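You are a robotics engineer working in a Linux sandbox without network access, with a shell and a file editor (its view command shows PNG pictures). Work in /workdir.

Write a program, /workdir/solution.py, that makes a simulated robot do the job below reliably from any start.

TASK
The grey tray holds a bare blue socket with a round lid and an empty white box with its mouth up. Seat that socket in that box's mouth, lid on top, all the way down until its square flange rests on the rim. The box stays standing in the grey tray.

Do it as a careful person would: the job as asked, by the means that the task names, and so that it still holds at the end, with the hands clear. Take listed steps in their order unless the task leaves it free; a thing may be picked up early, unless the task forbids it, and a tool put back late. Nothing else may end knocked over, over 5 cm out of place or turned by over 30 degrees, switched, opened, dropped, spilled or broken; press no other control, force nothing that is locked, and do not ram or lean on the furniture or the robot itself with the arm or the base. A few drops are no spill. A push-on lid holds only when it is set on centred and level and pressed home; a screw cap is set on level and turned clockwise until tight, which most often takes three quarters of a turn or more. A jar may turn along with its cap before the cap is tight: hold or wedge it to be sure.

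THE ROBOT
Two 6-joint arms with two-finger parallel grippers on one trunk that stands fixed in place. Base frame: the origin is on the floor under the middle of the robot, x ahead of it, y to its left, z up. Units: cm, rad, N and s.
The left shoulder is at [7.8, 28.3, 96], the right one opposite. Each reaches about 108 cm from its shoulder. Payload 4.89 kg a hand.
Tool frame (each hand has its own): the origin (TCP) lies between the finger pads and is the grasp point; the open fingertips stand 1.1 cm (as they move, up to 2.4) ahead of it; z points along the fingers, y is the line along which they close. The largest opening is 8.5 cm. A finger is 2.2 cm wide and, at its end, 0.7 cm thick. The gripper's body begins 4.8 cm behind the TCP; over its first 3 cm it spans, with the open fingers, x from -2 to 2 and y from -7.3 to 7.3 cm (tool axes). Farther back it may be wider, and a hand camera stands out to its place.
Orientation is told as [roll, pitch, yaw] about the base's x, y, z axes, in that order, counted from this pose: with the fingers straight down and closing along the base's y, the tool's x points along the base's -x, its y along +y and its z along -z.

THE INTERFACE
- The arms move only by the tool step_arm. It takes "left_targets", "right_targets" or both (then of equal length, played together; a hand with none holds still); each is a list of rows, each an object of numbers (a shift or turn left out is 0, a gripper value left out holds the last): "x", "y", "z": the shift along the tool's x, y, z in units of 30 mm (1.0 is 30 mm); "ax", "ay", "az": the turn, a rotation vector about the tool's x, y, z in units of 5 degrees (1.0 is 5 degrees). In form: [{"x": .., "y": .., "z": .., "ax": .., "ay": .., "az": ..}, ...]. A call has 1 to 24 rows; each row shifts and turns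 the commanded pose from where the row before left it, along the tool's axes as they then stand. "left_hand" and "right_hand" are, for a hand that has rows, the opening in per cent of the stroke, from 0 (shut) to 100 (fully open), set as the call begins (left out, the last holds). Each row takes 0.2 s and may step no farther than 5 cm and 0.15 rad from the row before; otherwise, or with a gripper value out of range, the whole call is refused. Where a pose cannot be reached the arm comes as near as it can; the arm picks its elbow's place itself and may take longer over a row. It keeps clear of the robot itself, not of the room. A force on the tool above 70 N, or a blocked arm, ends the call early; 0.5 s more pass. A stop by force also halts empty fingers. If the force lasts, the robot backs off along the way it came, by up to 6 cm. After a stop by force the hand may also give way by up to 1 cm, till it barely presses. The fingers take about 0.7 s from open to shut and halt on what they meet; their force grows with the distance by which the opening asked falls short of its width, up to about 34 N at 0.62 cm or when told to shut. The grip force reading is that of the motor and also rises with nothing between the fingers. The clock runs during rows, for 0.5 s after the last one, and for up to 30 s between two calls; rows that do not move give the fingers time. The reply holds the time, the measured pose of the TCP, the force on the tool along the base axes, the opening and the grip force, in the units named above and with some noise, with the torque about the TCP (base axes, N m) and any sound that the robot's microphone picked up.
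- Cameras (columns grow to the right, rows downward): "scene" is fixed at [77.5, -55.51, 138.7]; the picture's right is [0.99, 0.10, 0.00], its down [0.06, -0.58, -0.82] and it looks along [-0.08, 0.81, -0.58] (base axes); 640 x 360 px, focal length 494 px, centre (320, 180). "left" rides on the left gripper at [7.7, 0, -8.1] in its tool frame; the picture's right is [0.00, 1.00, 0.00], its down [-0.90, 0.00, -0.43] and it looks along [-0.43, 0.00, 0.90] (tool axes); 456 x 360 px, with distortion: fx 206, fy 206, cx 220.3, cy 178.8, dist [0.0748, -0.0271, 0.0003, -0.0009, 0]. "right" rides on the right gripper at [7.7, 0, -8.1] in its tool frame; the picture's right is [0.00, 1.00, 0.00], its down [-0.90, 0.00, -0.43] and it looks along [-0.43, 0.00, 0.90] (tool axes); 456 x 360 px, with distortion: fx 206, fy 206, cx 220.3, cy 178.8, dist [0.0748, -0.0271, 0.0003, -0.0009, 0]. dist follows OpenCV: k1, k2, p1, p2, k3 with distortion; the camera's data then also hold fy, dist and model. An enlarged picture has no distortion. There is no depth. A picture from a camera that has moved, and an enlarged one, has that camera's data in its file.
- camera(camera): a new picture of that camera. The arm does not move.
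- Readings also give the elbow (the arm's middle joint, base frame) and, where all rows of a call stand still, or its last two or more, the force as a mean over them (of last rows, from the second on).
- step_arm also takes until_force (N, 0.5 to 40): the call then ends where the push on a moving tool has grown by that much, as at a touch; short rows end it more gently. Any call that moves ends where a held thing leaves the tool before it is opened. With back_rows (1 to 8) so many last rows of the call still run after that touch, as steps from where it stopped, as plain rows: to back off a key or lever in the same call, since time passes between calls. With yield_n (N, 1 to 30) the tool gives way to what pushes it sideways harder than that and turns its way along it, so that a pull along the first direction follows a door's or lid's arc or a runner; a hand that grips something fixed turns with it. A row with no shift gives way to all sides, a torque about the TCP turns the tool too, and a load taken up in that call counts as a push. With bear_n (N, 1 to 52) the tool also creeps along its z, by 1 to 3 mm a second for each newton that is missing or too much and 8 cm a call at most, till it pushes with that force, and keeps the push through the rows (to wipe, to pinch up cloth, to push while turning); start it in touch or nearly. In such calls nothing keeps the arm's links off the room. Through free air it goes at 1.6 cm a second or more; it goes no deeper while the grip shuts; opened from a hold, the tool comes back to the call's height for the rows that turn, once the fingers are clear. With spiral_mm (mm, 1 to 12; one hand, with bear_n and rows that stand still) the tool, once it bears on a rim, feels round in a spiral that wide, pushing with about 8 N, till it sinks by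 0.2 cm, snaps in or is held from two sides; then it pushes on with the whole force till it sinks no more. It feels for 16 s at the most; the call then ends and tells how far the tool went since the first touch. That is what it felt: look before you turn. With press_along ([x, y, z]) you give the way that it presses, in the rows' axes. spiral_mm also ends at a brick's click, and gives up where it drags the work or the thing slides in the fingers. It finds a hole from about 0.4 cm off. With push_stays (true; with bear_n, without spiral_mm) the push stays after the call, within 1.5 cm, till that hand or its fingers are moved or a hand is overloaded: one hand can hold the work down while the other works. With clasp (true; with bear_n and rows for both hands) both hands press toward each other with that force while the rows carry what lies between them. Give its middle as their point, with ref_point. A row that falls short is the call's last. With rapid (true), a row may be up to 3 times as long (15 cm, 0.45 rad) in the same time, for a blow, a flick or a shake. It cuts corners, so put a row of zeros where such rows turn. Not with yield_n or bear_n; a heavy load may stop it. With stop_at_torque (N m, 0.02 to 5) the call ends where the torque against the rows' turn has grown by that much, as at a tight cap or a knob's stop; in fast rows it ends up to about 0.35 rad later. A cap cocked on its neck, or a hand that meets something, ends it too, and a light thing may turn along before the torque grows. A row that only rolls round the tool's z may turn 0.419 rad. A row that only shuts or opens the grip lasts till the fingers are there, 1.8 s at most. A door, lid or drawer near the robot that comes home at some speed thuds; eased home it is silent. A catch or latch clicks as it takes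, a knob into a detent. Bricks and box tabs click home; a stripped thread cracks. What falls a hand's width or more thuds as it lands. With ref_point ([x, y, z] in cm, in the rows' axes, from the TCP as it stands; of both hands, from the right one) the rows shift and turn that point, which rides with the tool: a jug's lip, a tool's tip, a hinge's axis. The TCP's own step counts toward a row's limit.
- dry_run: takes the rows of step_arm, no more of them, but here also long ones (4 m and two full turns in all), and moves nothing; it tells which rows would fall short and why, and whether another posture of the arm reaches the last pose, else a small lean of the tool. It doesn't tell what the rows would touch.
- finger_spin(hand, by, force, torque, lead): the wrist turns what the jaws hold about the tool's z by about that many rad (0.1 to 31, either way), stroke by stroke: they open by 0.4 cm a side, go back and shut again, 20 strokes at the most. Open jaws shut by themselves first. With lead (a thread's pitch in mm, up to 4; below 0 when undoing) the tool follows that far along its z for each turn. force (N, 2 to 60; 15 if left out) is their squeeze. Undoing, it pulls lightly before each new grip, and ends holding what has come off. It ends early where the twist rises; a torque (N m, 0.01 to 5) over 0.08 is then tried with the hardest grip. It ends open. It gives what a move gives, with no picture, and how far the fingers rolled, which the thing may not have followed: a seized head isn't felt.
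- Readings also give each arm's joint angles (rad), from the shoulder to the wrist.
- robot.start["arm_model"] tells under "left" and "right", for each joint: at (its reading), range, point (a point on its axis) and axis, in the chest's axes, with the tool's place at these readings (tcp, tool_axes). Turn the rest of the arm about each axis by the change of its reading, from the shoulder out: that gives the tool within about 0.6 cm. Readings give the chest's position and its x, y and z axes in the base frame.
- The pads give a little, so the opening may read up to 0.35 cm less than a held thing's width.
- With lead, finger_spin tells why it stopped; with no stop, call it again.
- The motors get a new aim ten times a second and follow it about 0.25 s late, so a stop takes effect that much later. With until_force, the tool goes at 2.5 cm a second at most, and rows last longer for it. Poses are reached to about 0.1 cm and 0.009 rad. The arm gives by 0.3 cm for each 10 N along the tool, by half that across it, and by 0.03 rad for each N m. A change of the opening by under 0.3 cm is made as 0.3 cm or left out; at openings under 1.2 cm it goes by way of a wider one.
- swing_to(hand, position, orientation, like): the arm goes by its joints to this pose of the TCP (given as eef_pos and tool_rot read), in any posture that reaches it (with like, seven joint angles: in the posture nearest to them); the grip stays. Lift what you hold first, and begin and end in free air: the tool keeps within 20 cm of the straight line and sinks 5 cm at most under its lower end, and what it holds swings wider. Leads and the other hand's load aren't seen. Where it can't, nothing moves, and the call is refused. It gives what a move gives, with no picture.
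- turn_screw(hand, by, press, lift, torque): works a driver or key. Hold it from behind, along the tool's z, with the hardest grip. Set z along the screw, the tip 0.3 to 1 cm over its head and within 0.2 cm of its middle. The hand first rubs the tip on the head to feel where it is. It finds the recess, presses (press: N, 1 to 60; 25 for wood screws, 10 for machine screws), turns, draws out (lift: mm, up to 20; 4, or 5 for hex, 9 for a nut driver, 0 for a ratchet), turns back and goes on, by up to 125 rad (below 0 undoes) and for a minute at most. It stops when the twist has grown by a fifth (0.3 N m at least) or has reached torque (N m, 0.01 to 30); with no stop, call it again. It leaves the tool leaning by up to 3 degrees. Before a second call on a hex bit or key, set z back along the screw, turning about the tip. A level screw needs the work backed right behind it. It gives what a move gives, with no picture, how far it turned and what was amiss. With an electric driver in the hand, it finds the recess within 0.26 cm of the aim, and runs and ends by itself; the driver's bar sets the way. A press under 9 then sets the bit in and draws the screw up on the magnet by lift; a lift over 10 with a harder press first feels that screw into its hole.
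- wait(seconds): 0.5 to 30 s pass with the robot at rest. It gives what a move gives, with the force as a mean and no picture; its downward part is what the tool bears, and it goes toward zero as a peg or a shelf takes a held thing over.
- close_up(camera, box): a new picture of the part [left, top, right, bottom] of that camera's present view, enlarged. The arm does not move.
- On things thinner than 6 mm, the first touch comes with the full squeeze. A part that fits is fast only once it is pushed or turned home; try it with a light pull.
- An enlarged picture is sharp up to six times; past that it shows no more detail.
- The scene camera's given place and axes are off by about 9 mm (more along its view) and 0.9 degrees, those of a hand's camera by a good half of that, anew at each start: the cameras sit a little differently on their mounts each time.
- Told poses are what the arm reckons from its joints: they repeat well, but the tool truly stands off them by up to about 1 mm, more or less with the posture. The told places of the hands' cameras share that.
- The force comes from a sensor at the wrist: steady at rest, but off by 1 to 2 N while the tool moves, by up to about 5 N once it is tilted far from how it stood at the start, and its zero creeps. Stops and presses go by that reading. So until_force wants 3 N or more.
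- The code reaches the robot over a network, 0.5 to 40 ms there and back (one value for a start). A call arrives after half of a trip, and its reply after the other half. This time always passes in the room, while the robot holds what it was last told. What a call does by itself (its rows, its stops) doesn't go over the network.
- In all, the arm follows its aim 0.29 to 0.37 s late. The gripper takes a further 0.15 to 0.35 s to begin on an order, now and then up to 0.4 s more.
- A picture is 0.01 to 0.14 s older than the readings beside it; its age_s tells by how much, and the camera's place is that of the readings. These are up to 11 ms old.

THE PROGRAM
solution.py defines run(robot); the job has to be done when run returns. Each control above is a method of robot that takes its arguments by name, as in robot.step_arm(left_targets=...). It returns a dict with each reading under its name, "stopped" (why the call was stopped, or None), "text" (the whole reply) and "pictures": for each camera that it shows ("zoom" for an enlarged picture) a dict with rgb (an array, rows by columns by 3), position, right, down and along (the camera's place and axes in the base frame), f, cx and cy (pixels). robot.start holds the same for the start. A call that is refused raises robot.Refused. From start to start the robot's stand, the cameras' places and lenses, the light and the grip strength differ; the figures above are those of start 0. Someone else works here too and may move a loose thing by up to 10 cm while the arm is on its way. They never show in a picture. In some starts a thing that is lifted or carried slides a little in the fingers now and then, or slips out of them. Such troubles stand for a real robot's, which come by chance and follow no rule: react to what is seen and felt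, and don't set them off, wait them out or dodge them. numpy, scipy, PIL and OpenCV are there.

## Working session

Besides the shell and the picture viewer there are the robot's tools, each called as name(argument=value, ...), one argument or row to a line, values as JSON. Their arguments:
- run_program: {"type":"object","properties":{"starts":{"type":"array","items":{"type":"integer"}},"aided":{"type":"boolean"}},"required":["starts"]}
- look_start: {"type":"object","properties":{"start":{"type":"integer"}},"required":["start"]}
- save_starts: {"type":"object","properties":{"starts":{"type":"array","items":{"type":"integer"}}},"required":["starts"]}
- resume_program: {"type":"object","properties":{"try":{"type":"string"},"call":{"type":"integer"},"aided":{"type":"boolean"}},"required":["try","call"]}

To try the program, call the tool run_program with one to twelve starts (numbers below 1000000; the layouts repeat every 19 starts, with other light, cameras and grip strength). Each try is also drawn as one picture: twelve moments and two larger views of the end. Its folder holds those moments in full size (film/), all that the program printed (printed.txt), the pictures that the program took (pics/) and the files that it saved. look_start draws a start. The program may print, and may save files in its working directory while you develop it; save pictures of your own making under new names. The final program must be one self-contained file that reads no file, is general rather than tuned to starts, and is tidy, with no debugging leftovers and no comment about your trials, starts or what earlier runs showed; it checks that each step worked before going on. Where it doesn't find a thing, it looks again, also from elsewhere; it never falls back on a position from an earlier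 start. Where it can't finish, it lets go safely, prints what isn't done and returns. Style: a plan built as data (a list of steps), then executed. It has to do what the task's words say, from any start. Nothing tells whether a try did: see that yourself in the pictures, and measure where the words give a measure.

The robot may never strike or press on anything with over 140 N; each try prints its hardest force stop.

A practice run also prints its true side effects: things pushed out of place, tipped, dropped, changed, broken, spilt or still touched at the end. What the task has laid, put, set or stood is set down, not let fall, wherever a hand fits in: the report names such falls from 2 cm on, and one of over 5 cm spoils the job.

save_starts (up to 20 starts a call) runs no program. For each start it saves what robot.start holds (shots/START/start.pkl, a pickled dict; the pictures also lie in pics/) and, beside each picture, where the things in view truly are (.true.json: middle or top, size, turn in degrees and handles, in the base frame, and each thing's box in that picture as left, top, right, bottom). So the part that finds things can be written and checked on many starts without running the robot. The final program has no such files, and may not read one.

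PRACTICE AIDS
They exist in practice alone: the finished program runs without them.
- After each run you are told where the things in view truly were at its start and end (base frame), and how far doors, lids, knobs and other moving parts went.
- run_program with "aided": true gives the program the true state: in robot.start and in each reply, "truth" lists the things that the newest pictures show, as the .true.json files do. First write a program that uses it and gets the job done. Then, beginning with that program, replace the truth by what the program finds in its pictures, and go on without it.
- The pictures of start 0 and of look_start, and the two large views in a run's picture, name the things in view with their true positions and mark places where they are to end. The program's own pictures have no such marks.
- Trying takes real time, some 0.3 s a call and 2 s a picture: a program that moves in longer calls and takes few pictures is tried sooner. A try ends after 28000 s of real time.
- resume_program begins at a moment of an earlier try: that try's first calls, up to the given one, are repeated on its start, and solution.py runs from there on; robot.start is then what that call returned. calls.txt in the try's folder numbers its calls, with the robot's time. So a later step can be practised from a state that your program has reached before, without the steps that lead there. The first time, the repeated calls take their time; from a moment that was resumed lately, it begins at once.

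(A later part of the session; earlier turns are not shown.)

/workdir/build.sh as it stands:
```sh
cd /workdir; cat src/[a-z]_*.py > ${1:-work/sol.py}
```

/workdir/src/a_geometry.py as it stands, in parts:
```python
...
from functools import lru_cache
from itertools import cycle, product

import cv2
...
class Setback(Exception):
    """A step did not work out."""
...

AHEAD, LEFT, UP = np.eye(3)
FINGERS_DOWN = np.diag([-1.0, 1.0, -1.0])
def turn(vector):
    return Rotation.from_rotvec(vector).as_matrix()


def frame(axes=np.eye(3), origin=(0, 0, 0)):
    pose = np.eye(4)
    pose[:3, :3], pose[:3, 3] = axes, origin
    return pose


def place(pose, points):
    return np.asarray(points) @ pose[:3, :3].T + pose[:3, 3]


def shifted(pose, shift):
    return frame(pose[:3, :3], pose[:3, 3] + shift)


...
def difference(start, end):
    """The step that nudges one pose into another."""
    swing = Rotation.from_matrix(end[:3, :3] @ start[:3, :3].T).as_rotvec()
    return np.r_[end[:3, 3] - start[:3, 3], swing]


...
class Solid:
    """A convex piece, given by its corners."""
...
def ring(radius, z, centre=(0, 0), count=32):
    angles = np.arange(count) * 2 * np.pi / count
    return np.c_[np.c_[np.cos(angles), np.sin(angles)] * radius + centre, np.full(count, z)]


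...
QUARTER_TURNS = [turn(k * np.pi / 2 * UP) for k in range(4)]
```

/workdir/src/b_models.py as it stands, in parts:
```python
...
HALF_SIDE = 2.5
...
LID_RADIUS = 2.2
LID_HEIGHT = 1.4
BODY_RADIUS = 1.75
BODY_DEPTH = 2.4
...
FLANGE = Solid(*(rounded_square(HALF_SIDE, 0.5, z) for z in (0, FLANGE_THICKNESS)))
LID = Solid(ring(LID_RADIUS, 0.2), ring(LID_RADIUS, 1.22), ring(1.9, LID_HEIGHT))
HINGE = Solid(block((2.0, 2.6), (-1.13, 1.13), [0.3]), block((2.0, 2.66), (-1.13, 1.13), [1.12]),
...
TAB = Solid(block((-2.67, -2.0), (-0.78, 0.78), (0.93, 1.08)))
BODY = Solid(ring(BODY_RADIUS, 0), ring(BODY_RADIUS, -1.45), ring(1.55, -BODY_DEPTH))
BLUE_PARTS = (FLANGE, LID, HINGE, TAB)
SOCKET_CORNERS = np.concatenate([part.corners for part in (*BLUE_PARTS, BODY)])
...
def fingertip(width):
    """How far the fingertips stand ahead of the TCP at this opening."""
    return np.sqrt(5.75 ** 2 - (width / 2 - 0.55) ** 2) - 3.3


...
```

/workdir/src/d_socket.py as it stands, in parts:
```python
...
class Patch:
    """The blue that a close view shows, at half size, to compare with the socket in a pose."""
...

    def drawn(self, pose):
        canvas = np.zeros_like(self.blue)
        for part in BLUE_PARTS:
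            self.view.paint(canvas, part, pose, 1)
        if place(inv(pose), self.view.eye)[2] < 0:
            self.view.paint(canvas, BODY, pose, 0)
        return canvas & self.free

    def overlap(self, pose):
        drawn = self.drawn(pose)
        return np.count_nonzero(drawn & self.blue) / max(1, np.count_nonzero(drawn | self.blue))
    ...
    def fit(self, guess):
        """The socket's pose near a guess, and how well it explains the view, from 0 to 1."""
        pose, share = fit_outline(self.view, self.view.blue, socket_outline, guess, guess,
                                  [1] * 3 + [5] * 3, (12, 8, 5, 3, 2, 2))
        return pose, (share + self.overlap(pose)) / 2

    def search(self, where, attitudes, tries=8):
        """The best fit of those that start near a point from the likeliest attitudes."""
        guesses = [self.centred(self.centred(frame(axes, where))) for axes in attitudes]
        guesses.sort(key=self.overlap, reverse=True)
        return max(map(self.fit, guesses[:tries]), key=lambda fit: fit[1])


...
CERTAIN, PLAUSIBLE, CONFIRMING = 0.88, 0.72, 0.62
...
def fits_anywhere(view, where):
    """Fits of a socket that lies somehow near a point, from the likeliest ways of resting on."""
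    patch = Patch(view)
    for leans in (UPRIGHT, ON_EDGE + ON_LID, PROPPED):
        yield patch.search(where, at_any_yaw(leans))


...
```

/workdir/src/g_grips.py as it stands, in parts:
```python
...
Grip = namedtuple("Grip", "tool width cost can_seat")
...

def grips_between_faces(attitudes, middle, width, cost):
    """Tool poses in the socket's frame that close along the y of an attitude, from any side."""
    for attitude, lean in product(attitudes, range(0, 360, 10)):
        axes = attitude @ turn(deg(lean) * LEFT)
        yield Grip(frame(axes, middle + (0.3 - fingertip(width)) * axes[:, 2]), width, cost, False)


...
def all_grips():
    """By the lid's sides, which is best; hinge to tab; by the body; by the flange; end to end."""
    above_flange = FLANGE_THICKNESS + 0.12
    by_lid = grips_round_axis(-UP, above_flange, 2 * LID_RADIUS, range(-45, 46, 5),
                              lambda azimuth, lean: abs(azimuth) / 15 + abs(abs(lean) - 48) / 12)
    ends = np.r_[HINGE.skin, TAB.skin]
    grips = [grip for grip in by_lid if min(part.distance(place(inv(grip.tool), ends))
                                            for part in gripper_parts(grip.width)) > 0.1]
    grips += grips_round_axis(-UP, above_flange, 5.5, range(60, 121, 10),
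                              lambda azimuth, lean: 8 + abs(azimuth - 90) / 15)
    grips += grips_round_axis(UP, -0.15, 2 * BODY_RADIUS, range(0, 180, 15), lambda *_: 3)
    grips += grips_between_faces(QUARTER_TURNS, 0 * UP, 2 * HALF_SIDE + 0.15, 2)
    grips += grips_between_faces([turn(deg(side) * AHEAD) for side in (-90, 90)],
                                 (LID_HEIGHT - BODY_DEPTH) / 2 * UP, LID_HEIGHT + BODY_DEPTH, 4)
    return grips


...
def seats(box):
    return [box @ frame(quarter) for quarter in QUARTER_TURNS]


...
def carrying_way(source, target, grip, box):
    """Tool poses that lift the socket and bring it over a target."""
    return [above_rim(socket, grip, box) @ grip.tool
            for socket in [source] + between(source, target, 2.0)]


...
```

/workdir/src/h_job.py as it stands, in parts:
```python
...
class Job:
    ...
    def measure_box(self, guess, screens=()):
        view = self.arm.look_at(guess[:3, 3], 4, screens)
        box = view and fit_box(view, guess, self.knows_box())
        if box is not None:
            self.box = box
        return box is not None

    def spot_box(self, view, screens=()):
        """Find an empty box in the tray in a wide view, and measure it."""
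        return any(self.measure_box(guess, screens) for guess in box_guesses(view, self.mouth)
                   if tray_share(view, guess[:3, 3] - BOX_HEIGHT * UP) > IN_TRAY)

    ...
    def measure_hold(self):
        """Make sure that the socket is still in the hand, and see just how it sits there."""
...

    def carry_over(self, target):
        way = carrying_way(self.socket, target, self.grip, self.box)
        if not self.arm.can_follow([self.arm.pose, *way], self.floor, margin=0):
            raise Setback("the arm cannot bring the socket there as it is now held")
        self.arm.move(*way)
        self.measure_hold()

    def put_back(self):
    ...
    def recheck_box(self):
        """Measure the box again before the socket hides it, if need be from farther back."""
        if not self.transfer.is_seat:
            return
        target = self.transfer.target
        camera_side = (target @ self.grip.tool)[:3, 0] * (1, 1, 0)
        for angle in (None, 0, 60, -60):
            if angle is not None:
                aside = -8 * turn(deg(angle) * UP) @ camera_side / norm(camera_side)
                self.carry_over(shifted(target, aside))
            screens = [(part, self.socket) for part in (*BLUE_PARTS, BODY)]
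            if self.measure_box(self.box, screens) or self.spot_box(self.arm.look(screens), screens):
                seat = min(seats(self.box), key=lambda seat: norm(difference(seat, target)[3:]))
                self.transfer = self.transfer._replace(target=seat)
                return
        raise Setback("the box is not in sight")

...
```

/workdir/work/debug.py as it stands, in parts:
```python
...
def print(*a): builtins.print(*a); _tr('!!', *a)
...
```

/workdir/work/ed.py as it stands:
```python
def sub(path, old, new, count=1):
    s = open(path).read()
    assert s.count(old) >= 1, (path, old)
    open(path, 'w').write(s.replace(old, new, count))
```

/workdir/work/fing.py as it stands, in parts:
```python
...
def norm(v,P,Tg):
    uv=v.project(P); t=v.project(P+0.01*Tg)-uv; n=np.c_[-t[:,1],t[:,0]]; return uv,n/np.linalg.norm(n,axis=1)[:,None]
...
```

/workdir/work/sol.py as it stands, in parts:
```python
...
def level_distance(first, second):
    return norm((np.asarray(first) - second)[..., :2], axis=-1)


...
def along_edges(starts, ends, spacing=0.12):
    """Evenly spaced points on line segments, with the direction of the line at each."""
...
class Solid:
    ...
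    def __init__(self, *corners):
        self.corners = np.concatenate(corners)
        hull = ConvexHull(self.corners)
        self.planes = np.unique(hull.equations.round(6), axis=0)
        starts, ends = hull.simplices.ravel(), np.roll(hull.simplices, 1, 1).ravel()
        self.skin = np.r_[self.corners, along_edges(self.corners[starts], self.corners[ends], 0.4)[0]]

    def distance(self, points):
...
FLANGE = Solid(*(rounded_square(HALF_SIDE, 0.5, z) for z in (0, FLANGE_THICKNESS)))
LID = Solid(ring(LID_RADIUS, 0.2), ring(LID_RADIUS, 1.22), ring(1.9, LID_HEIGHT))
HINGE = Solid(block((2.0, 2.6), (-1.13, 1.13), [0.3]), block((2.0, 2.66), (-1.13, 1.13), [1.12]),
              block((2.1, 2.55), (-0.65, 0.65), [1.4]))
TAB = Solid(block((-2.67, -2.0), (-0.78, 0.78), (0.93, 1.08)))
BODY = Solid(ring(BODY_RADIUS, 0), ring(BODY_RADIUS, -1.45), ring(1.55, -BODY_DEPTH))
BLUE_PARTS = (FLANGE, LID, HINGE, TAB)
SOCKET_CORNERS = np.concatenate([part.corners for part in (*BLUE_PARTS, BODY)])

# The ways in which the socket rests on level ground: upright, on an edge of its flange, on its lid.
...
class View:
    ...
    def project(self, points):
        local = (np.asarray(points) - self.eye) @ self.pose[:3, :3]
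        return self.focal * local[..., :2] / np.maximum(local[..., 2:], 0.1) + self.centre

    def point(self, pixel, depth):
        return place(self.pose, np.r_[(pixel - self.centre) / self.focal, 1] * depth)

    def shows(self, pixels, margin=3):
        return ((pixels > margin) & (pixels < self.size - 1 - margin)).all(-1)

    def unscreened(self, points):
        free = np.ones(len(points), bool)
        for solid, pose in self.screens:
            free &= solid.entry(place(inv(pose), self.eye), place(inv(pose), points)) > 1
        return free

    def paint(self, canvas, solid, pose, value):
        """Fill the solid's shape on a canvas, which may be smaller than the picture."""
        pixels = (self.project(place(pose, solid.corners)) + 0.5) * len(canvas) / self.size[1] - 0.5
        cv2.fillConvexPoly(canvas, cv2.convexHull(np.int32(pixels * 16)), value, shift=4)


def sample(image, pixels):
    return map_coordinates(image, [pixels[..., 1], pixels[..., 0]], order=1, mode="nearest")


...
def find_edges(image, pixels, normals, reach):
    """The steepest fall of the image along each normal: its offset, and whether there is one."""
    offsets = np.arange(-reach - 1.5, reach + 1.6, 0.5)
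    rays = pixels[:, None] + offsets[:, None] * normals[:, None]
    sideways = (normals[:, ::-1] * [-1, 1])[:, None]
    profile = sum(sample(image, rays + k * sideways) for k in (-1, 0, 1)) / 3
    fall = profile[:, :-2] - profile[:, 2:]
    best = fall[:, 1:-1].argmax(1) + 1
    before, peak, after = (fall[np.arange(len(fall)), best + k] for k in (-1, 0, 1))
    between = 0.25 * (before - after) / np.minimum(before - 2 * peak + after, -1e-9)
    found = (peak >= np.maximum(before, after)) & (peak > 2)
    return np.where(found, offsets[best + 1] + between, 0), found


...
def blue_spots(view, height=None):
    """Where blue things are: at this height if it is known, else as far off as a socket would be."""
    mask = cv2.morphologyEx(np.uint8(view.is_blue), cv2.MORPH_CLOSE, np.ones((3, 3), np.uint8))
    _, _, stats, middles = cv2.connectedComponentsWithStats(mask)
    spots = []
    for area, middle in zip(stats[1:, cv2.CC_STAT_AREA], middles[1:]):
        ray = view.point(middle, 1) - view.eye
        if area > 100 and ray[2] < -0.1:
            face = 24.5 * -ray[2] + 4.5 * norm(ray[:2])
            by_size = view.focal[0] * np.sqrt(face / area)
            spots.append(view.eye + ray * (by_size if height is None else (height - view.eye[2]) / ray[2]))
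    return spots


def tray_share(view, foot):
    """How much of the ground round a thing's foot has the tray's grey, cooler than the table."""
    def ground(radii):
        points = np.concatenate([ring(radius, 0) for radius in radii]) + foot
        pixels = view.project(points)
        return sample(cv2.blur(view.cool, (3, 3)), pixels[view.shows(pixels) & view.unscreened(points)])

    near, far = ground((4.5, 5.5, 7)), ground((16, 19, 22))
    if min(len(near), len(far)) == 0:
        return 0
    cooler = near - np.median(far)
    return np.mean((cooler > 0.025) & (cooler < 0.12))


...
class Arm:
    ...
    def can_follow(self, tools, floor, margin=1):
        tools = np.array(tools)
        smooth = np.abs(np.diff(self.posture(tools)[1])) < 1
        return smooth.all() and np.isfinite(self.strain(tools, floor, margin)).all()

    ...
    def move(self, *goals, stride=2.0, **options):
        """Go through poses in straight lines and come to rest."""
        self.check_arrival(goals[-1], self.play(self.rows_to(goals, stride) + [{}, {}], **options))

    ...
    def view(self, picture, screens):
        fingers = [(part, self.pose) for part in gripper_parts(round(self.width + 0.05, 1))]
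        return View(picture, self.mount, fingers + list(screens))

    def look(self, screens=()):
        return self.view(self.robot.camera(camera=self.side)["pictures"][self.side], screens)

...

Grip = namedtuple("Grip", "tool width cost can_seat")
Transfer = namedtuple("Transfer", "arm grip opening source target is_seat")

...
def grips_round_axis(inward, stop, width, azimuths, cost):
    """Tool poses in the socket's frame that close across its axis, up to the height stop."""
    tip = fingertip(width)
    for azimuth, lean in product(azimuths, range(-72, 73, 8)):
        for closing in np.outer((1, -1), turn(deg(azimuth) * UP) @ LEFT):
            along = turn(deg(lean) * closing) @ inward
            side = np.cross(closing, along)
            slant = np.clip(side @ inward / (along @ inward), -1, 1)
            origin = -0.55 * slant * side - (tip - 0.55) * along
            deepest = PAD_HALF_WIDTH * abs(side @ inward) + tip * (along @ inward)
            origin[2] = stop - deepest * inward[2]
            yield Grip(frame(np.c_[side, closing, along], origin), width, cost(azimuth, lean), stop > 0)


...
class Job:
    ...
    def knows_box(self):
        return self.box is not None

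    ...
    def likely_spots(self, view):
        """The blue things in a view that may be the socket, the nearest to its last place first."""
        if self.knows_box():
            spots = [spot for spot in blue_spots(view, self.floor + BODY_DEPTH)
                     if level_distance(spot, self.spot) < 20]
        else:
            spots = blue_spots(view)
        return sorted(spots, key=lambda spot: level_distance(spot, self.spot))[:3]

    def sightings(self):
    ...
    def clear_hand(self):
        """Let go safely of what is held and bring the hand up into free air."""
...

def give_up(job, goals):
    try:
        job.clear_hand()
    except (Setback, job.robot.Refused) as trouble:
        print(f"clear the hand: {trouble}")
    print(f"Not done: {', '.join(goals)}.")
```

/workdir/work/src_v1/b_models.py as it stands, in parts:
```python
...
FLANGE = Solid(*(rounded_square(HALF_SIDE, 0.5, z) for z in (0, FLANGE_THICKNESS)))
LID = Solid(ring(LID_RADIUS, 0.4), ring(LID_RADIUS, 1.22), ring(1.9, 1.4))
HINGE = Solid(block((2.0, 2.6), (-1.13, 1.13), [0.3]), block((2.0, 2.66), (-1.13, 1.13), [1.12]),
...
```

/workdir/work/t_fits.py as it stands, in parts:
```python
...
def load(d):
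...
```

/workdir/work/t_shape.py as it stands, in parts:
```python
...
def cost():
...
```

View /workdir/work/m.png

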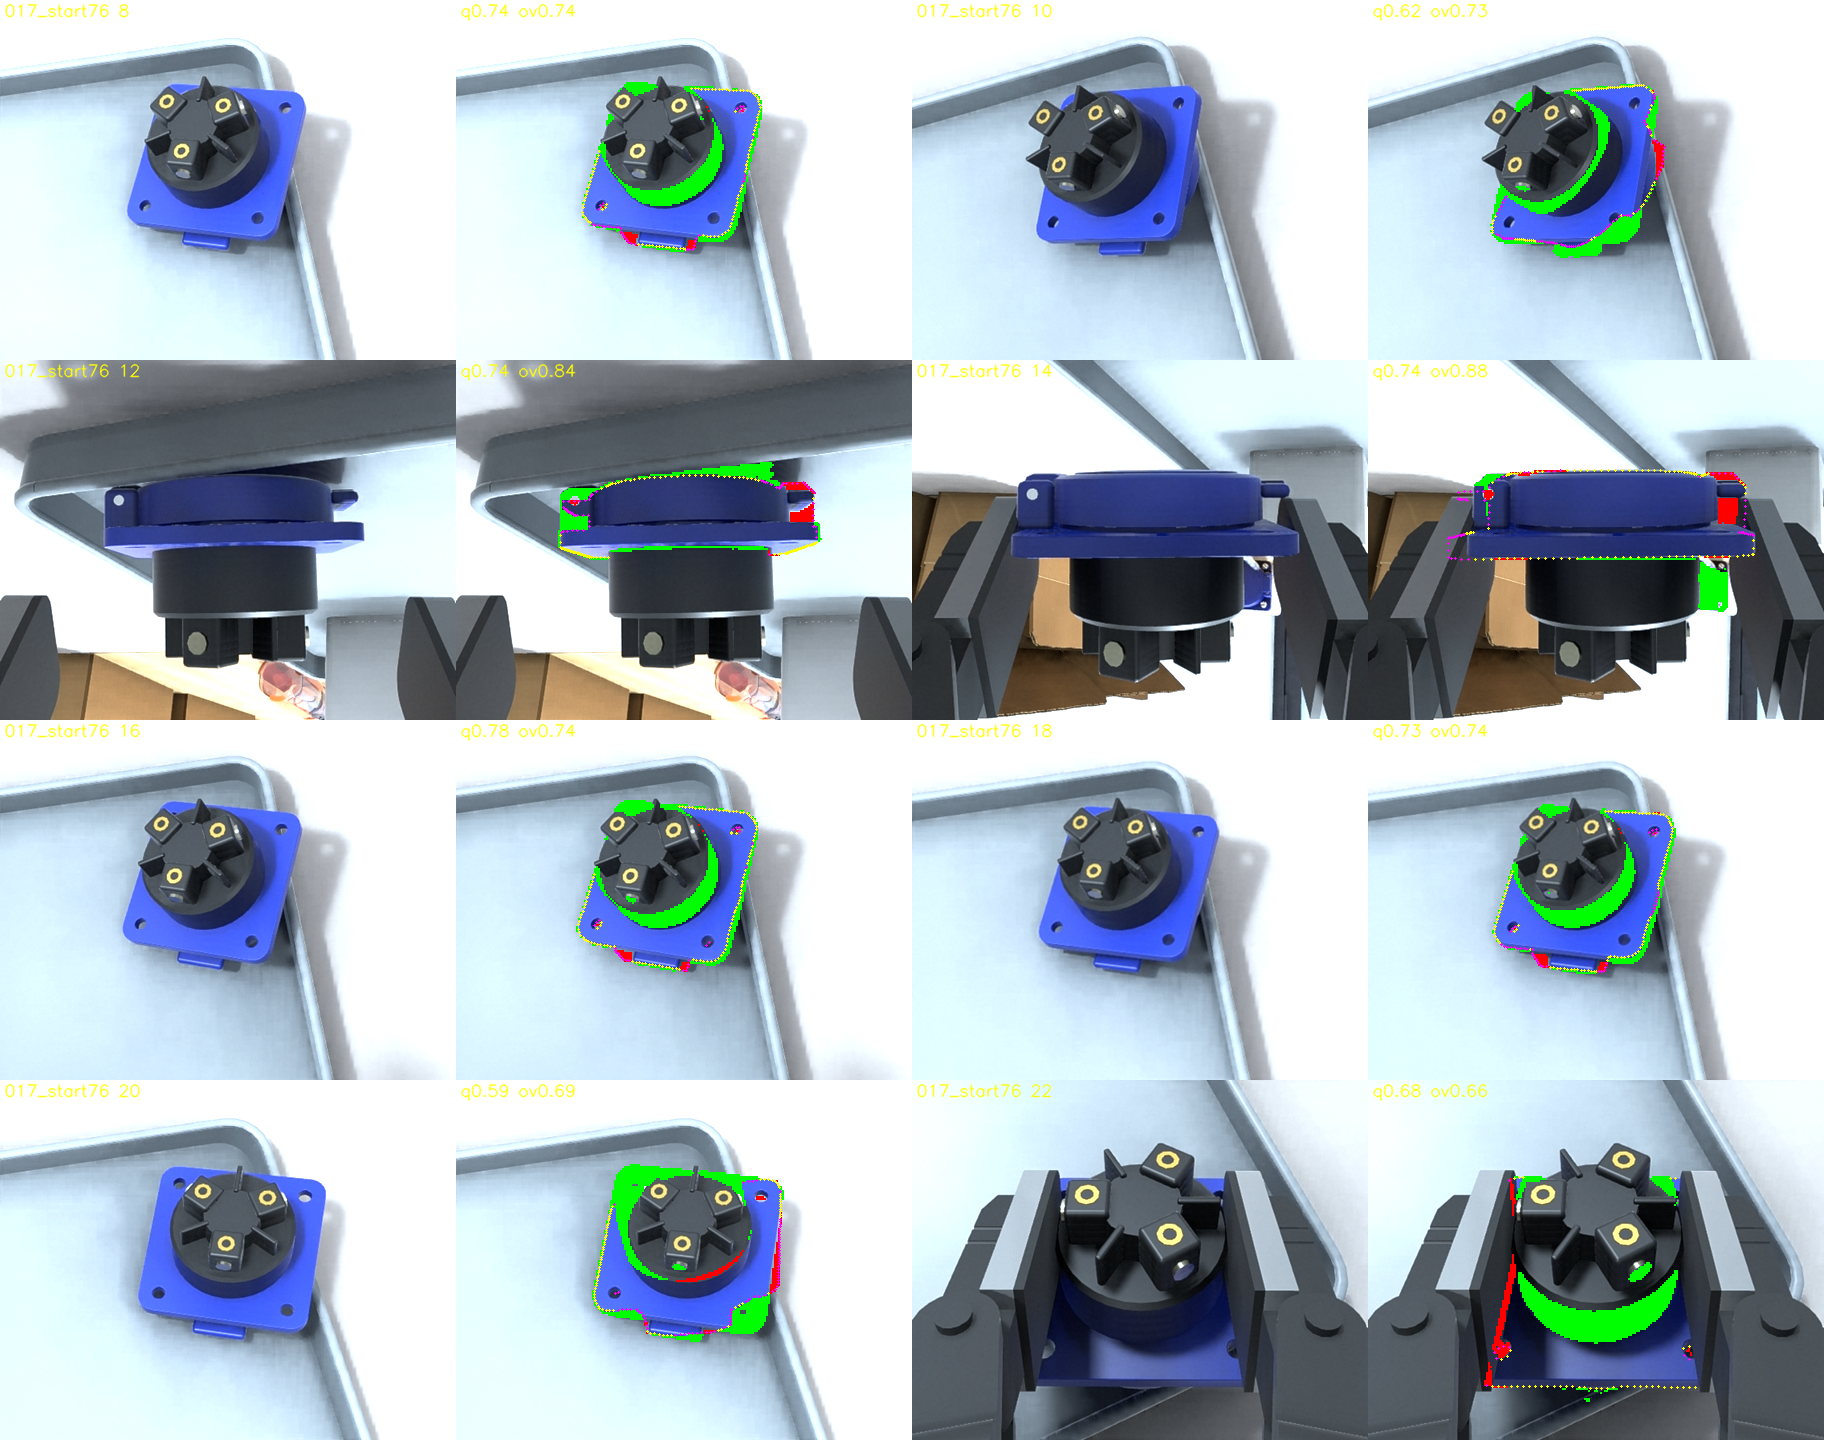

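```bash
cd /workdir; python3 - <<'EOF'
import sys; sys.path.insert(0,'work')
from ed import sub
# no end-to-end grip
sub('src/g_grips.py', '''def grips_between_faces(attitudes, middle, width, cost):
    """Tool poses in the socket's frame that close along the y of an attitude, from any side."""
    for attitude, lean in product(attitudes, range(0, 360, 10)):
        axes = attitude @ turn(deg(lean) * LEFT)
        yield Grip(frame(axes, middle + (0.3 - fingertip(width)) * axes[:, 2]), width, cost, False)
''', '''def grips_across_flange(width, cost):
    """Tool poses in the socket's frame that close on two edges of the flange, from any side."""
    for quarter, lean in product(QUARTER_TURNS, range(0, 360, 10)):
        axes = quarter @ turn(deg(lean) * LEFT)
        yield Grip(frame(axes, (0.2 - fingertip(width)) * axes[:, 2]), width, cost, False)
''')
sub('src/g_grips.py', '''    grips += grips_between_faces(QUARTER_TURNS, 0 * UP, 2 * HALF_SIDE + 0.15, 2)
    grips += grips_between_faces([turn(deg(side) * AHEAD) for side in (-90, 90)],
                                 (LID_HEIGHT - BODY_DEPTH) / 2 * UP, LID_HEIGHT + BODY_DEPTH, 4)
''', '''    grips += grips_across_flange(2 * HALF_SIDE + 0.15, 2)
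''')
sub('src/g_grips.py', '"""By the lid\'s sides, which is best; hinge to tab; by the body; by the flange; end to end."""',
 '"""By the sides of the lid, which is best; else from hinge to tab, by the body or the flange."""')
sub('src/a_geometry.py', 'AHEAD, LEFT, UP = np.eye(3)', 'LEFT, UP = np.eye(3)[1:]')
sub('src/b_models.py', 'LID_HEIGHT = 1.4\n', '')
sub('src/b_models.py', 'ring(1.9, LID_HEIGHT)', 'ring(1.9, 1.4)')

sub('src/b_models.py', '''BODY = Solid(ring(BODY_RADIUS, 0), ring(BODY_RADIUS, -1.45), ring(1.55, -BODY_DEPTH))
''', '''TERMINALS = Solid(ring(BODY_RADIUS, -1.45), ring(1.55, -BODY_DEPTH))
BODY = Solid(ring(BODY_RADIUS, 0), TERMINALS.corners)
''')
sub('src/d_socket.py', '''    def drawn(self, pose):
        canvas = np.zeros_like(self.blue)
        for part in BLUE_PARTS:
            self.view.paint(canvas, part, pose, 1)
        if place(inv(pose), self.view.eye)[2] < 0:
            self.view.paint(canvas, BODY, pose, 0)
        return canvas & self.free
''', '''    def drawn(self, pose):
        """The blue that the socket would show. Its glossy black body may mirror blue or not."""
        canvas, either = np.zeros_like(self.blue), 2
        for part in BLUE_PARTS:
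            self.view.paint(canvas, part, pose, 1)
        if place(inv(pose), self.view.eye)[2] < 0:
            self.view.paint(canvas, BODY, pose, either)
            self.view.paint(canvas, TERMINALS, pose, 0)
        return np.where(canvas == either, self.blue, canvas) & self.free
''')
sub('src/d_socket.py', '''        return max(map(self.fit, guesses[:tries]), key=lambda fit: fit[1])
''', '''        fits = [self.fit(guess) for guess in guesses[:tries]]
        best = max(fits, key=itemgetter(1))[0]
        fits += [self.fit(best @ frame(quarter)) for quarter in QUARTER_TURNS]
        return max(fits, key=itemgetter(1))
''')
sub('src/a_geometry.py', 'from itertools import cycle, product\n', 'from itertools import chain, cycle, product\nfrom operator import itemgetter\n')

sub('src/h_job.py', '''    def carry_over(self, target):
        way = carrying_way(self.socket, target, self.grip, self.box)
        if not self.arm.can_follow([self.arm.pose, *way], self.floor, margin=0):
            raise Setback("the arm cannot bring the socket there as it is now held")
        self.arm.move(*way)
        self.measure_hold()
''', '''    def can_carry(self, target):
        way = carrying_way(self.socket, target, self.grip, self.box)
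        return self.arm.can_follow([self.arm.pose, *way], self.floor, margin=0)

    def carry_over(self, target):
        if not self.can_carry(target):
            raise Setback("the arm cannot bring the socket there as it is now held")
        self.arm.move(*carrying_way(self.socket, target, self.grip, self.box))
        self.measure_hold()
''')
sub('src/h_job.py', '''        """Measure the box again before the socket hides it, if need be from farther back."""
        if not self.transfer.is_seat:
            return
        target = self.transfer.target
        camera_side = (target @ self.grip.tool)[:3, 0] * (1, 1, 0)
        for angle in (None, 0, 60, -60):
            if angle is not None:
                aside = -8 * turn(deg(angle) * UP) @ camera_side / norm(camera_side)
                self.carry_over(shifted(target, aside))
            screens = [(part, self.socket) for part in (*BLUE_PARTS, BODY)]
            if self.measure_box(self.box, screens) or self.spot_box(self.arm.look(screens), screens):
                seat = min(seats(self.box), key=lambda seat: norm(difference(seat, target)[3:]))
''', '''        """Measure the box again before the socket hides it, if need be from beside it."""
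        if not self.transfer.is_seat:
            return
        target = self.transfer.target
        camera_side = (target @ self.grip.tool)[:3, 0] * (1, 1, 0)
        beside = [shifted(target, -8 * turn(angle * UP) @ camera_side / norm(camera_side))
                  for angle in deg([0, 50, -50, 90, -90])]
        for stop in chain([None], filter(self.can_carry, beside)):
            if stop is not None:
                self.carry_over(stop)
            held = [(part, self.socket) for part in (*BLUE_PARTS, BODY)]
            if self.measure_box(self.box, held) or self.spot_box(self.arm.look(held), held):
                seat = min(seats(self.box), key=lambda seat: norm(difference(seat, target)[3:]))
''')
EOF
sh build.sh
cat > work/t_fits2.py <<'EOF'
from t_fits import *
import time
for d in sorted(sum([glob.glob('runs/%s*'%p) for p in sys.argv[1:]],[])):
    for k,(v,pose,q) in enumerate(load(d)):
        if q<0.85:
            t=time.time(); fs=[]
            for f in fits_anywhere(v,pose[:3,3]):
                fs.append(f)
                if f[1]>CERTAIN: break
            p,q2=max(fs,key=lambda f:f[1]); dd=difference(pose,p); t=time.time()-t
            p3,q3=Patch(v).fit(pose)
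            print(d[5:],k,'old %.2f refit %.2f search %.2f'%(q,q3,q2),[round(f[1],2) for f in fs],'moved %.2f %.0f'%(norm(dd[:3]),np.degrees(norm(dd[3:]))),'tilt %.0f'%np.degrees(np.arccos(p[2,2])),'%.1fs'%t,flush=True)
EOF
(timeout 550 python3 work/t_fits2.py 017_start76 > work/c1.txt & timeout 550 python3 work/t_fits2.py 015_start58 015_start48 015_start53 > work/c2.txt; wait); cat work/c1.txt work/c2.txt
```

```text
017_start76 5 old 0.81 refit 0.81 search 0.81 [np.float64(0.56), np.float64(0.81), np.float64(0.66)] moved 0.00 0 tilt 68 2.8s
017_start76 7 old 0.77 refit 0.85 search 0.90 [np.float64(0.46), np.float64(0.9)] moved 0.04 180 tilt 162 1.1s
017_start76 8 old 0.74 refit 0.80 search 0.86 [np.float64(0.45), np.float64(0.86), np.float64(0.86)] moved 0.09 179 tilt 161 2.6s
017_start76 9 old 0.71 refit 0.84 search 0.85 [np.float64(0.46), np.float64(0.84), np.float64(0.85)] moved 0.09 4 tilt 161 2.6s
017_start76 10 old 0.62 refit 0.63 search 0.91 [np.float64(0.49), np.float64(0.91)] moved 2.36 105 tilt 163 1.1s
017_start76 11 old 0.63 refit 0.85 search 0.89 [np.float64(0.44), np.float64(0.89)] moved 1.37 175 tilt 163 1.0s
017_start76 12 old 0.74 refit 0.75 search 0.85 [np.float64(0.65), np.float64(0.85), np.float64(0.85)] moved 0.09 180 tilt 163 1.9s
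017_start76 13 old 0.80 refit 0.81 search 0.78 [np.float64(0.77), np.float64(0.78), np.float64(0.7)] moved 0.72 46 tilt 170 1.9s
017_start76 14 old 0.74 refit 0.74 search 0.76 [np.float64(0.76), np.float64(0.75), np.float64(0.62)] moved 1.21 175 tilt 10 1.8s
017_start76 15 old 0.76 refit 0.76 search 0.87 [np.float64(0.7), np.float64(0.87), np.float64(0.75)] moved 0.93 179 tilt 62 1.8s
017_start76 16 old 0.78 refit 0.85 search 0.89 [np.float64(0.47), np.float64(0.89)] moved 0.08 180 tilt 163 0.7s
017_start76 17 old 0.74 refit 0.79 search 0.82 [np.float64(0.47), np.float64(0.82), np.float64(0.82)] moved 0.21 180 tilt 163 1.9s
017_start76 18 old 0.73 refit 0.79 search 0.85 [np.float64(0.42), np.float64(0.85), np.float64(0.85)] moved 0.17 178 tilt 162 1.9s
017_start76 19 old 0.61 refit 0.66 search 0.90 [np.float64(0.5), np.float64(0.9)] moved 2.77 105 tilt 164 0.8s
017_start76 20 old 0.59 refit 0.85 search 0.89 [np.float64(0.5), np.float64(0.89)] moved 1.96 173 tilt 164 0.8s
017_start76 21 old 0.84 refit 0.93 search 0.93 [np.float64(0.4), np.float64(0.93)] moved 0.00 0 tilt 164 0.7s
017_start76 22 old 0.68 refit 0.81 search 0.77 [np.float64(0.36), np.float64(0.62), np.float64(0.77)] moved 0.01 0 tilt 165 1.9s
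017_start76 23 old 0.60 refit 0.72 search 0.74 [np.float64(0.43), np.float64(0.59), np.float64(0.74)] moved 0.17 1 tilt 166 1.9s
017_start76 26 old 0.82 refit 0.88 search 0.88 [np.float64(0.45), np.float64(0.88), np.float64(0.88)] moved 0.02 0 tilt 178 1.9s
017_start76 27 old 0.84 refit 0.85 search 0.88 [np.float64(0.44), np.float64(0.88)] moved 0.21 5 tilt 176 0.7s
017_start76 30 old 0.76 refit 0.84 search 0.84 [np.float64(0.41), np.float64(0.84), np.float64(0.84)] moved 0.00 0 tilt 178 1.8s
017_start76 31 old 0.80 refit 0.88 search 0.88 [np.float64(0.36), np.float64(0.88), np.float64(0.88)] moved 0.00 0 tilt 180 1.8s
017_start76 32 old 0.83 refit 0.88 search 0.88 [np.float64(0.69), np.float64(0.88)] moved 0.00 0 tilt 80 0.7s
017_start76 33 old 0.84 refit 0.89 search 0.89 [np.float64(0.68), np.float64(0.89)] moved 0.00 0 tilt 82 0.7s
015_start48 11 old 0.84 refit 0.89 search 0.90 [np.float64(0.5), np.float64(0.9)] moved 0.02 0 tilt 178 1.6s
015_start48 12 old 0.79 refit 0.85 search 0.86 [np.float64(0.5), np.float64(0.85), np.float64(0.86)] moved 0.01 0 tilt 177 3.7s
015_start48 13 old 0.82 refit 0.86 search 0.88 [np.float64(0.46), np.float64(0.87), np.float64(0.88)] moved 0.03 0 tilt 177 3.6s
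015_start48 16 old 0.83 refit 0.85 search 0.86 [np.float64(0.24), np.float64(0.86), np.float64(0.59)] moved 0.04 90 tilt 180 2.9s
015_start48 17 old 0.82 refit 0.83 search 0.87 [np.float64(0.25), np.float64(0.87), np.float64(0.87)] moved 0.06 90 tilt 180 1.9s
015_start48 18 old 0.84 refit 0.85 search 0.85 [np.float64(0.26), np.float64(0.85), np.float64(0.45)] moved 0.00 0 tilt 82 1.9s
015_start48 19 old 0.85 refit 0.86 search 0.86 [np.float64(0.35), np.float64(0.86), np.float64(0.46)] moved 0.00 0 tilt 84 1.8s
015_start53 6 old 0.83 refit 0.85 search 0.85 [np.float64(0.2), np.float64(0.85), np.float64(0.5)] moved 0.00 0 tilt 180 1.9s
015_start53 7 old 0.81 refit 0.82 search 0.85 [np.float64(0.27), np.float64(0.85), np.float64(0.52)] moved 0.04 90 tilt 180 2.0s
015_start53 8 old 0.82 refit 0.83 search 0.82 [np.float64(0.26), np.float64(0.82), np.float64(0.44)] moved 0.00 0 tilt 83 1.9s
015_start53 9 old 0.78 refit 0.78 search 0.60 [np.float64(0.34), np.float64(0.6), np.float64(0.48)] moved 1.63 90 tilt 64 1.9s
015_start58 5 old 0.82 refit 0.84 search 0.84 [np.float64(0.28), np.float64(0.52), np.float64(0.84)] moved 0.00 0 tilt 129 1.9s
015_start58 6 old 0.74 refit 0.75 search 0.89 [np.float64(0.34), np.float64(0.45), np.float64(0.89)] moved 0.30 176 tilt 129 1.9s
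015_start58 7 old 0.74 refit 0.75 search 0.90 [np.float64(0.35), np.float64(0.44), np.float64(0.9)] moved 0.21 176 tilt 129 1.9s
015_start58 9 old 0.74 refit 0.76 search 0.77 [np.float64(0.43), np.float64(0.53), np.float64(0.77)] moved 0.73 177 tilt 125 1.8s
015_start58 10 old 0.54 refit 0.54 search 0.54 [np.float64(0.54), np.float64(0.53), np.float64(0.5)] moved 11.49 173 tilt 40 1.8s
015_start58 11 old 0.82 refit 0.84 search 0.84 [np.float64(0.27), np.float64(0.39), np.float64(0.84)] moved 0.00 0 tilt 129 1.9s
015_start58 14 old 0.84 refit 0.87 search 0.87 [np.float64(0.32), np.float64(0.41), np.float64(0.87)] moved 0.01 0 tilt 129 1.7s
015_start58 15 old 0.68 refit 0.70 search 0.87 [np.float64(0.44), np.float64(0.48), np.float64(0.87)] moved 0.26 11 tilt 130 1.6s
015_start58 17 old 0.67 refit 0.65 search 0.64 [np.float64(0.52), np.float64(0.6), np.float64(0.64)] moved 1.02 76 tilt 112 1.6s
015_start58 18 old 0.70 refit 0.73 search 0.68 [np.float64(0.39), np.float64(0.68), np.float64(0.67)] moved 2.37 114 tilt 56 1.6s
015_start58 20 old 0.80 refit 0.83 search 0.84 [np.float64(0.28), np.float64(0.84), np.float64(0.84)] moved 0.03 180 tilt 178 1.7s
015_start58 21 old 0.84 refit 0.86 search 0.86 [np.float64(0.32), np.float64(0.86), np.float64(0.53)] moved 0.01 180 tilt 179 1.6s
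015_start58 24 old 0.76 refit 0.77 search 0.61 [np.float64(0.31), np.float64(0.54), np.float64(0.61)] moved 3.50 90 tilt 172 1.6s
```

```bash
cd /workdir; python3 - <<'EOF'
import sys; sys.path.insert(0,'work')
from ed import sub
sub('src/h_job.py', '''        """The blue things in a view that may be the socket, the nearest to its last place first."""
        if self.knows_box():
            spots = [spot for spot in blue_spots(view, self.floor + BODY_DEPTH)
                     if level_distance(spot, self.spot) < 20]
        else:
            spots = blue_spots(view)
        return sorted(spots, key=lambda spot: level_distance(spot, self.spot))[:3]
''', '''        """The blue things that may be the socket: a few at first, later only the nearest."""
        spots = blue_spots(view, self.floor + BODY_DEPTH if self.knows_box() else None)
        spots.sort(key=lambda spot: level_distance(spot, self.spot))
        if not self.knows_box():
            return spots[:3]
        return [spot for spot in spots[:1] if level_distance(spot, self.spot) < 20]
''')
EOF
sh build.sh; awk 'length>100{print FILENAME":"FNR": "$0}' src/*.py; python3 -m pyflakes work/sol.py 2>&1 | head; python3 - <<'EOF'
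import re,ast
s=open('/workdir/work/sol.py').read()
names=set()
for n in ast.walk(ast.parse(s)):
    if isinstance(n,(ast.FunctionDef,ast.ClassDef)): names.add(n.name)
    if isinstance(n,ast.Name) and isinstance(n.ctx,ast.Store): names.add(n.id)
    if isinstance(n,ast.Attribute) and isinstance(n.ctx,ast.Store): names.add(n.attr)
    if isinstance(n,ast.alias): names.add(n.asname or n.name)
print([n for n in names if len(re.findall(r'\b'+n+r'\b',s))<2])
EOF
```

```text
src/a_geometry.py:108:         self.skin = np.r_[self.corners, along_edges(self.corners[starts], self.corners[ends], 0.4)[0]]
src/d_socket.py:34:         blue = cv2.resize(np.uint8(view.is_blue), None, fx=0.5, fy=0.5, interpolation=cv2.INTER_AREA)
src/d_socket.py:61:         return frame(pose[:3, :3], self.view.point(self.view.project(pose[:3, 3]) + 2 * slide, depth))
src/d_socket.py:114:     """Where blue things are: at this height if it is known, else as far off as a socket would be."""
src/d_socket.py:123:             spots.append(view.eye + ray * (by_size if height is None else (height - view.eye[2]) / ray[2]))
src/d_socket.py:132:         return sample(cv2.blur(view.cool, (3, 3)), pixels[view.shows(pixels) & view.unscreened(points)])
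src/g_grips.py:24:             yield Grip(frame(np.c_[side, closing, along], origin), width, cost(azimuth, lean), stop > 0)
src/g_grips.py:87:             self.taking_costs += 4 * ((apart[:, :3, 3].max(1) < 1) & (apart[:, :3, :3].max((1, 2)) < 0.2))
python3.13: No module named pyflakes
['run']
```

```bash
cd /workdir; python3 - <<'EOF'
import sys; sys.path.insert(0,'work')
from ed import sub
sub('src/a_geometry.py', '''        starts, ends = hull.simplices.ravel(), np.roll(hull.simplices, 1, 1).ravel()
        self.skin = np.r_[self.corners, along_edges(self.corners[starts], self.corners[ends], 0.4)[0]]
''', '''        starts, ends = (self.corners[np.roll(hull.simplices, k, 1).ravel()] for k in (0, 1))
        self.skin = np.r_[self.corners, along_edges(starts, ends, 0.4)[0]]
''')
sub('src/d_socket.py', '''        blue = cv2.resize(np.uint8(view.is_blue), None, fx=0.5, fy=0.5, interpolation=cv2.INTER_AREA)
''', '''        blue = cv2.resize(np.uint8(view.is_blue), view.size // 2, interpolation=cv2.INTER_AREA)
''')
sub('src/d_socket.py', '''        return frame(pose[:3, :3], self.view.point(self.view.project(pose[:3, 3]) + 2 * slide, depth))
''', '''        pixel = self.view.project(pose[:3, 3]) + 2 * slide
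        return frame(pose[:3, :3], self.view.point(pixel, depth))
''')
sub('src/d_socket.py', '''    """Where blue things are: at this height if it is known, else as far off as a socket would be."""''',
 '''    """Where blue things are: at this height if it is known, else as far as their size tells."""''')
sub('src/d_socket.py', '''        if area > 100 and ray[2] < -0.1:
            face = 24.5 * -ray[2] + 4.5 * norm(ray[:2])
            by_size = view.focal[0] * np.sqrt(face / area)
            spots.append(view.eye + ray * (by_size if height is None else (height - view.eye[2]) / ray[2]))
    return spots
''', '''        if area < 100 or ray[2] > -0.1:
            continue
        if height is None:
            depth = view.focal[0] * np.sqrt((TOP_AREA * -ray[2] + SIDE_AREA * norm(ray[:2])) / area)
        else:
            depth = (height - view.eye[2]) / ray[2]
        spots.append(view.point(middle, depth))
    return spots
''')
sub('src/b_models.py', '''BLUE_PARTS = (FLANGE, LID, HINGE, TAB)
''', '''BLUE_PARTS = (FLANGE, LID, HINGE, TAB)
TOP_AREA, SIDE_AREA = 24.5, 4.5  # of the blue parts
''')
sub('src/d_socket.py', '''        pixels = view.project(points)
        return sample(cv2.blur(view.cool, (3, 3)), pixels[view.shows(pixels) & view.unscreened(points)])
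''', '''        pixels = view.project(points[view.unscreened(points)])
        return sample(cv2.blur(view.cool, (3, 3)), pixels[view.shows(pixels)])
''')
sub('src/g_grips.py', '''    """Tool poses in the socket's frame that close across its axis, up to the height stop."""
''', '''    """Grips that come inward along the socket's axis, up to the height stop, and close on it."""
''')
sub('src/g_grips.py', '''            yield Grip(frame(np.c_[side, closing, along], origin), width, cost(azimuth, lean), stop > 0)
''', '''            tool = frame(np.c_[side, closing, along], origin)
            yield Grip(tool, width, cost(azimuth, lean), can_seat=stop > 0)
''')
sub('src/g_grips.py', '''    """Tool poses in the socket's frame that close on two edges of the flange, from any side."""''',
'''    """Grips that close on two edges of the flange, from any side."""''')
sub('src/g_grips.py', '''        yield Grip(frame(axes, (0.2 - fingertip(width)) * axes[:, 2]), width, cost, False)
''', '''        yield Grip(frame(axes, (0.2 - fingertip(width)) * axes[:, 2]), width, cost, can_seat=False)
''')
sub('src/g_grips.py', '''Grip = namedtuple("Grip", "tool width cost can_seat")
Transfer''', '''# A grip's tool is the tool's pose in the socket's frame. A transfer moves the socket in one grip.
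Grip = namedtuple("Grip", "tool width cost can_seat")
Transfer''')
sub('src/g_grips.py', '''            self.taking_costs += 4 * ((apart[:, :3, 3].max(1) < 1) & (apart[:, :3, :3].max((1, 2)) < 0.2))
''', '''            alike = (apart[:, :3, 3].max(1) < 1) & (apart[:, :3, :3].max((1, 2)) < 0.2)
            self.taking_costs += 4 * alike
''')
sub('src/c_vision.py', '''    between = 0.25 * (before - after)''', '''    fraction = 0.25 * (before - after)''')
sub('src/c_vision.py', 'offsets[best + 1] + between', 'offsets[best + 1] + fraction')
sub('src/d_socket.py', '''    return np.mean((cooler > 0.025) & (cooler < 0.12))
''', '''    return np.mean((cooler > 0.025) & (cooler < 0.12))
''') if open('src/d_socket.py').read().endswith('\n') else None
sub('src/h_job.py', '''def give_up(job, goals):
    try:
        job.clear_hand()
    except (Setback, job.robot.Refused) as trouble:
        print(f"clear the hand: {trouble}")
    print''', '''def give_up(job, goals):
    """Let go safely and say what is left."""
    for _ in range(3):
        try:
            job.clear_hand()
            break
        except (Setback, job.robot.Refused) as trouble:
            print(f"clear the hand: {trouble}")
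    print''')
EOF
for f in src/*.py; do tail -c 1 $f | xxd | head -1; done; sh build.sh; awk 'length>100{print FILENAME":"FNR": "$0}' src/*.py; grep -n -B3 '^# -----' work/sol.py | head -60; sh dev.sh work/inject.py
```

```text
25-    """A step did not work out."""
26-
27-
28:# ---------------------------------------------------------------------------- poses
--
76-    return norm((np.asarray(first) - second)[..., :2], axis=-1)
77-
78-
79:# ---------------------------------------------------------------------------- shapes
--
233-    return along_edges(edges[:, 0], edges[:, 1], 0.06)
234-
235-
236:# ---------------------------------------------------------------------------- pictures
--
363-    return inv(view.pose) @ tool @ inv(seen) @ view.pose if share > 0.8 else None
364-
365-
366:# ---------------------------------------------------------------------------- the socket
--
505-    return np.mean((cooler > 0.025) & (cooler < 0.12))
506-
507-
508:# ---------------------------------------------------------------------------- the box, the ground
--
560-    return points[room > np.clip(room.max() - 1, 4, 9)]
561-
562-
563:# ---------------------------------------------------------------------------- an arm
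--
729-            raise Setback(f"the {self.side} camera does not make out its own fingers")
730-
731-
732:# ---------------------------------------------------------------------------- grips and ways
--
882-        return self.cheapest(rests, strains + to_go, False)
883-
884-
885:# ---------------------------------------------------------------------------- the job
--
1187-        self.arm.swing(self.arm.parked)
1188-
1189-
1190:# ---------------------------------------------------------------------------- the planbash: xxd: command not found
bash: xxd: command not found
bash: xxd: command not found
bash: xxd: command not found
bash: xxd: command not found
bash: xxd: command not found
bash: xxd: command not found
bash: xxd: command not found
```

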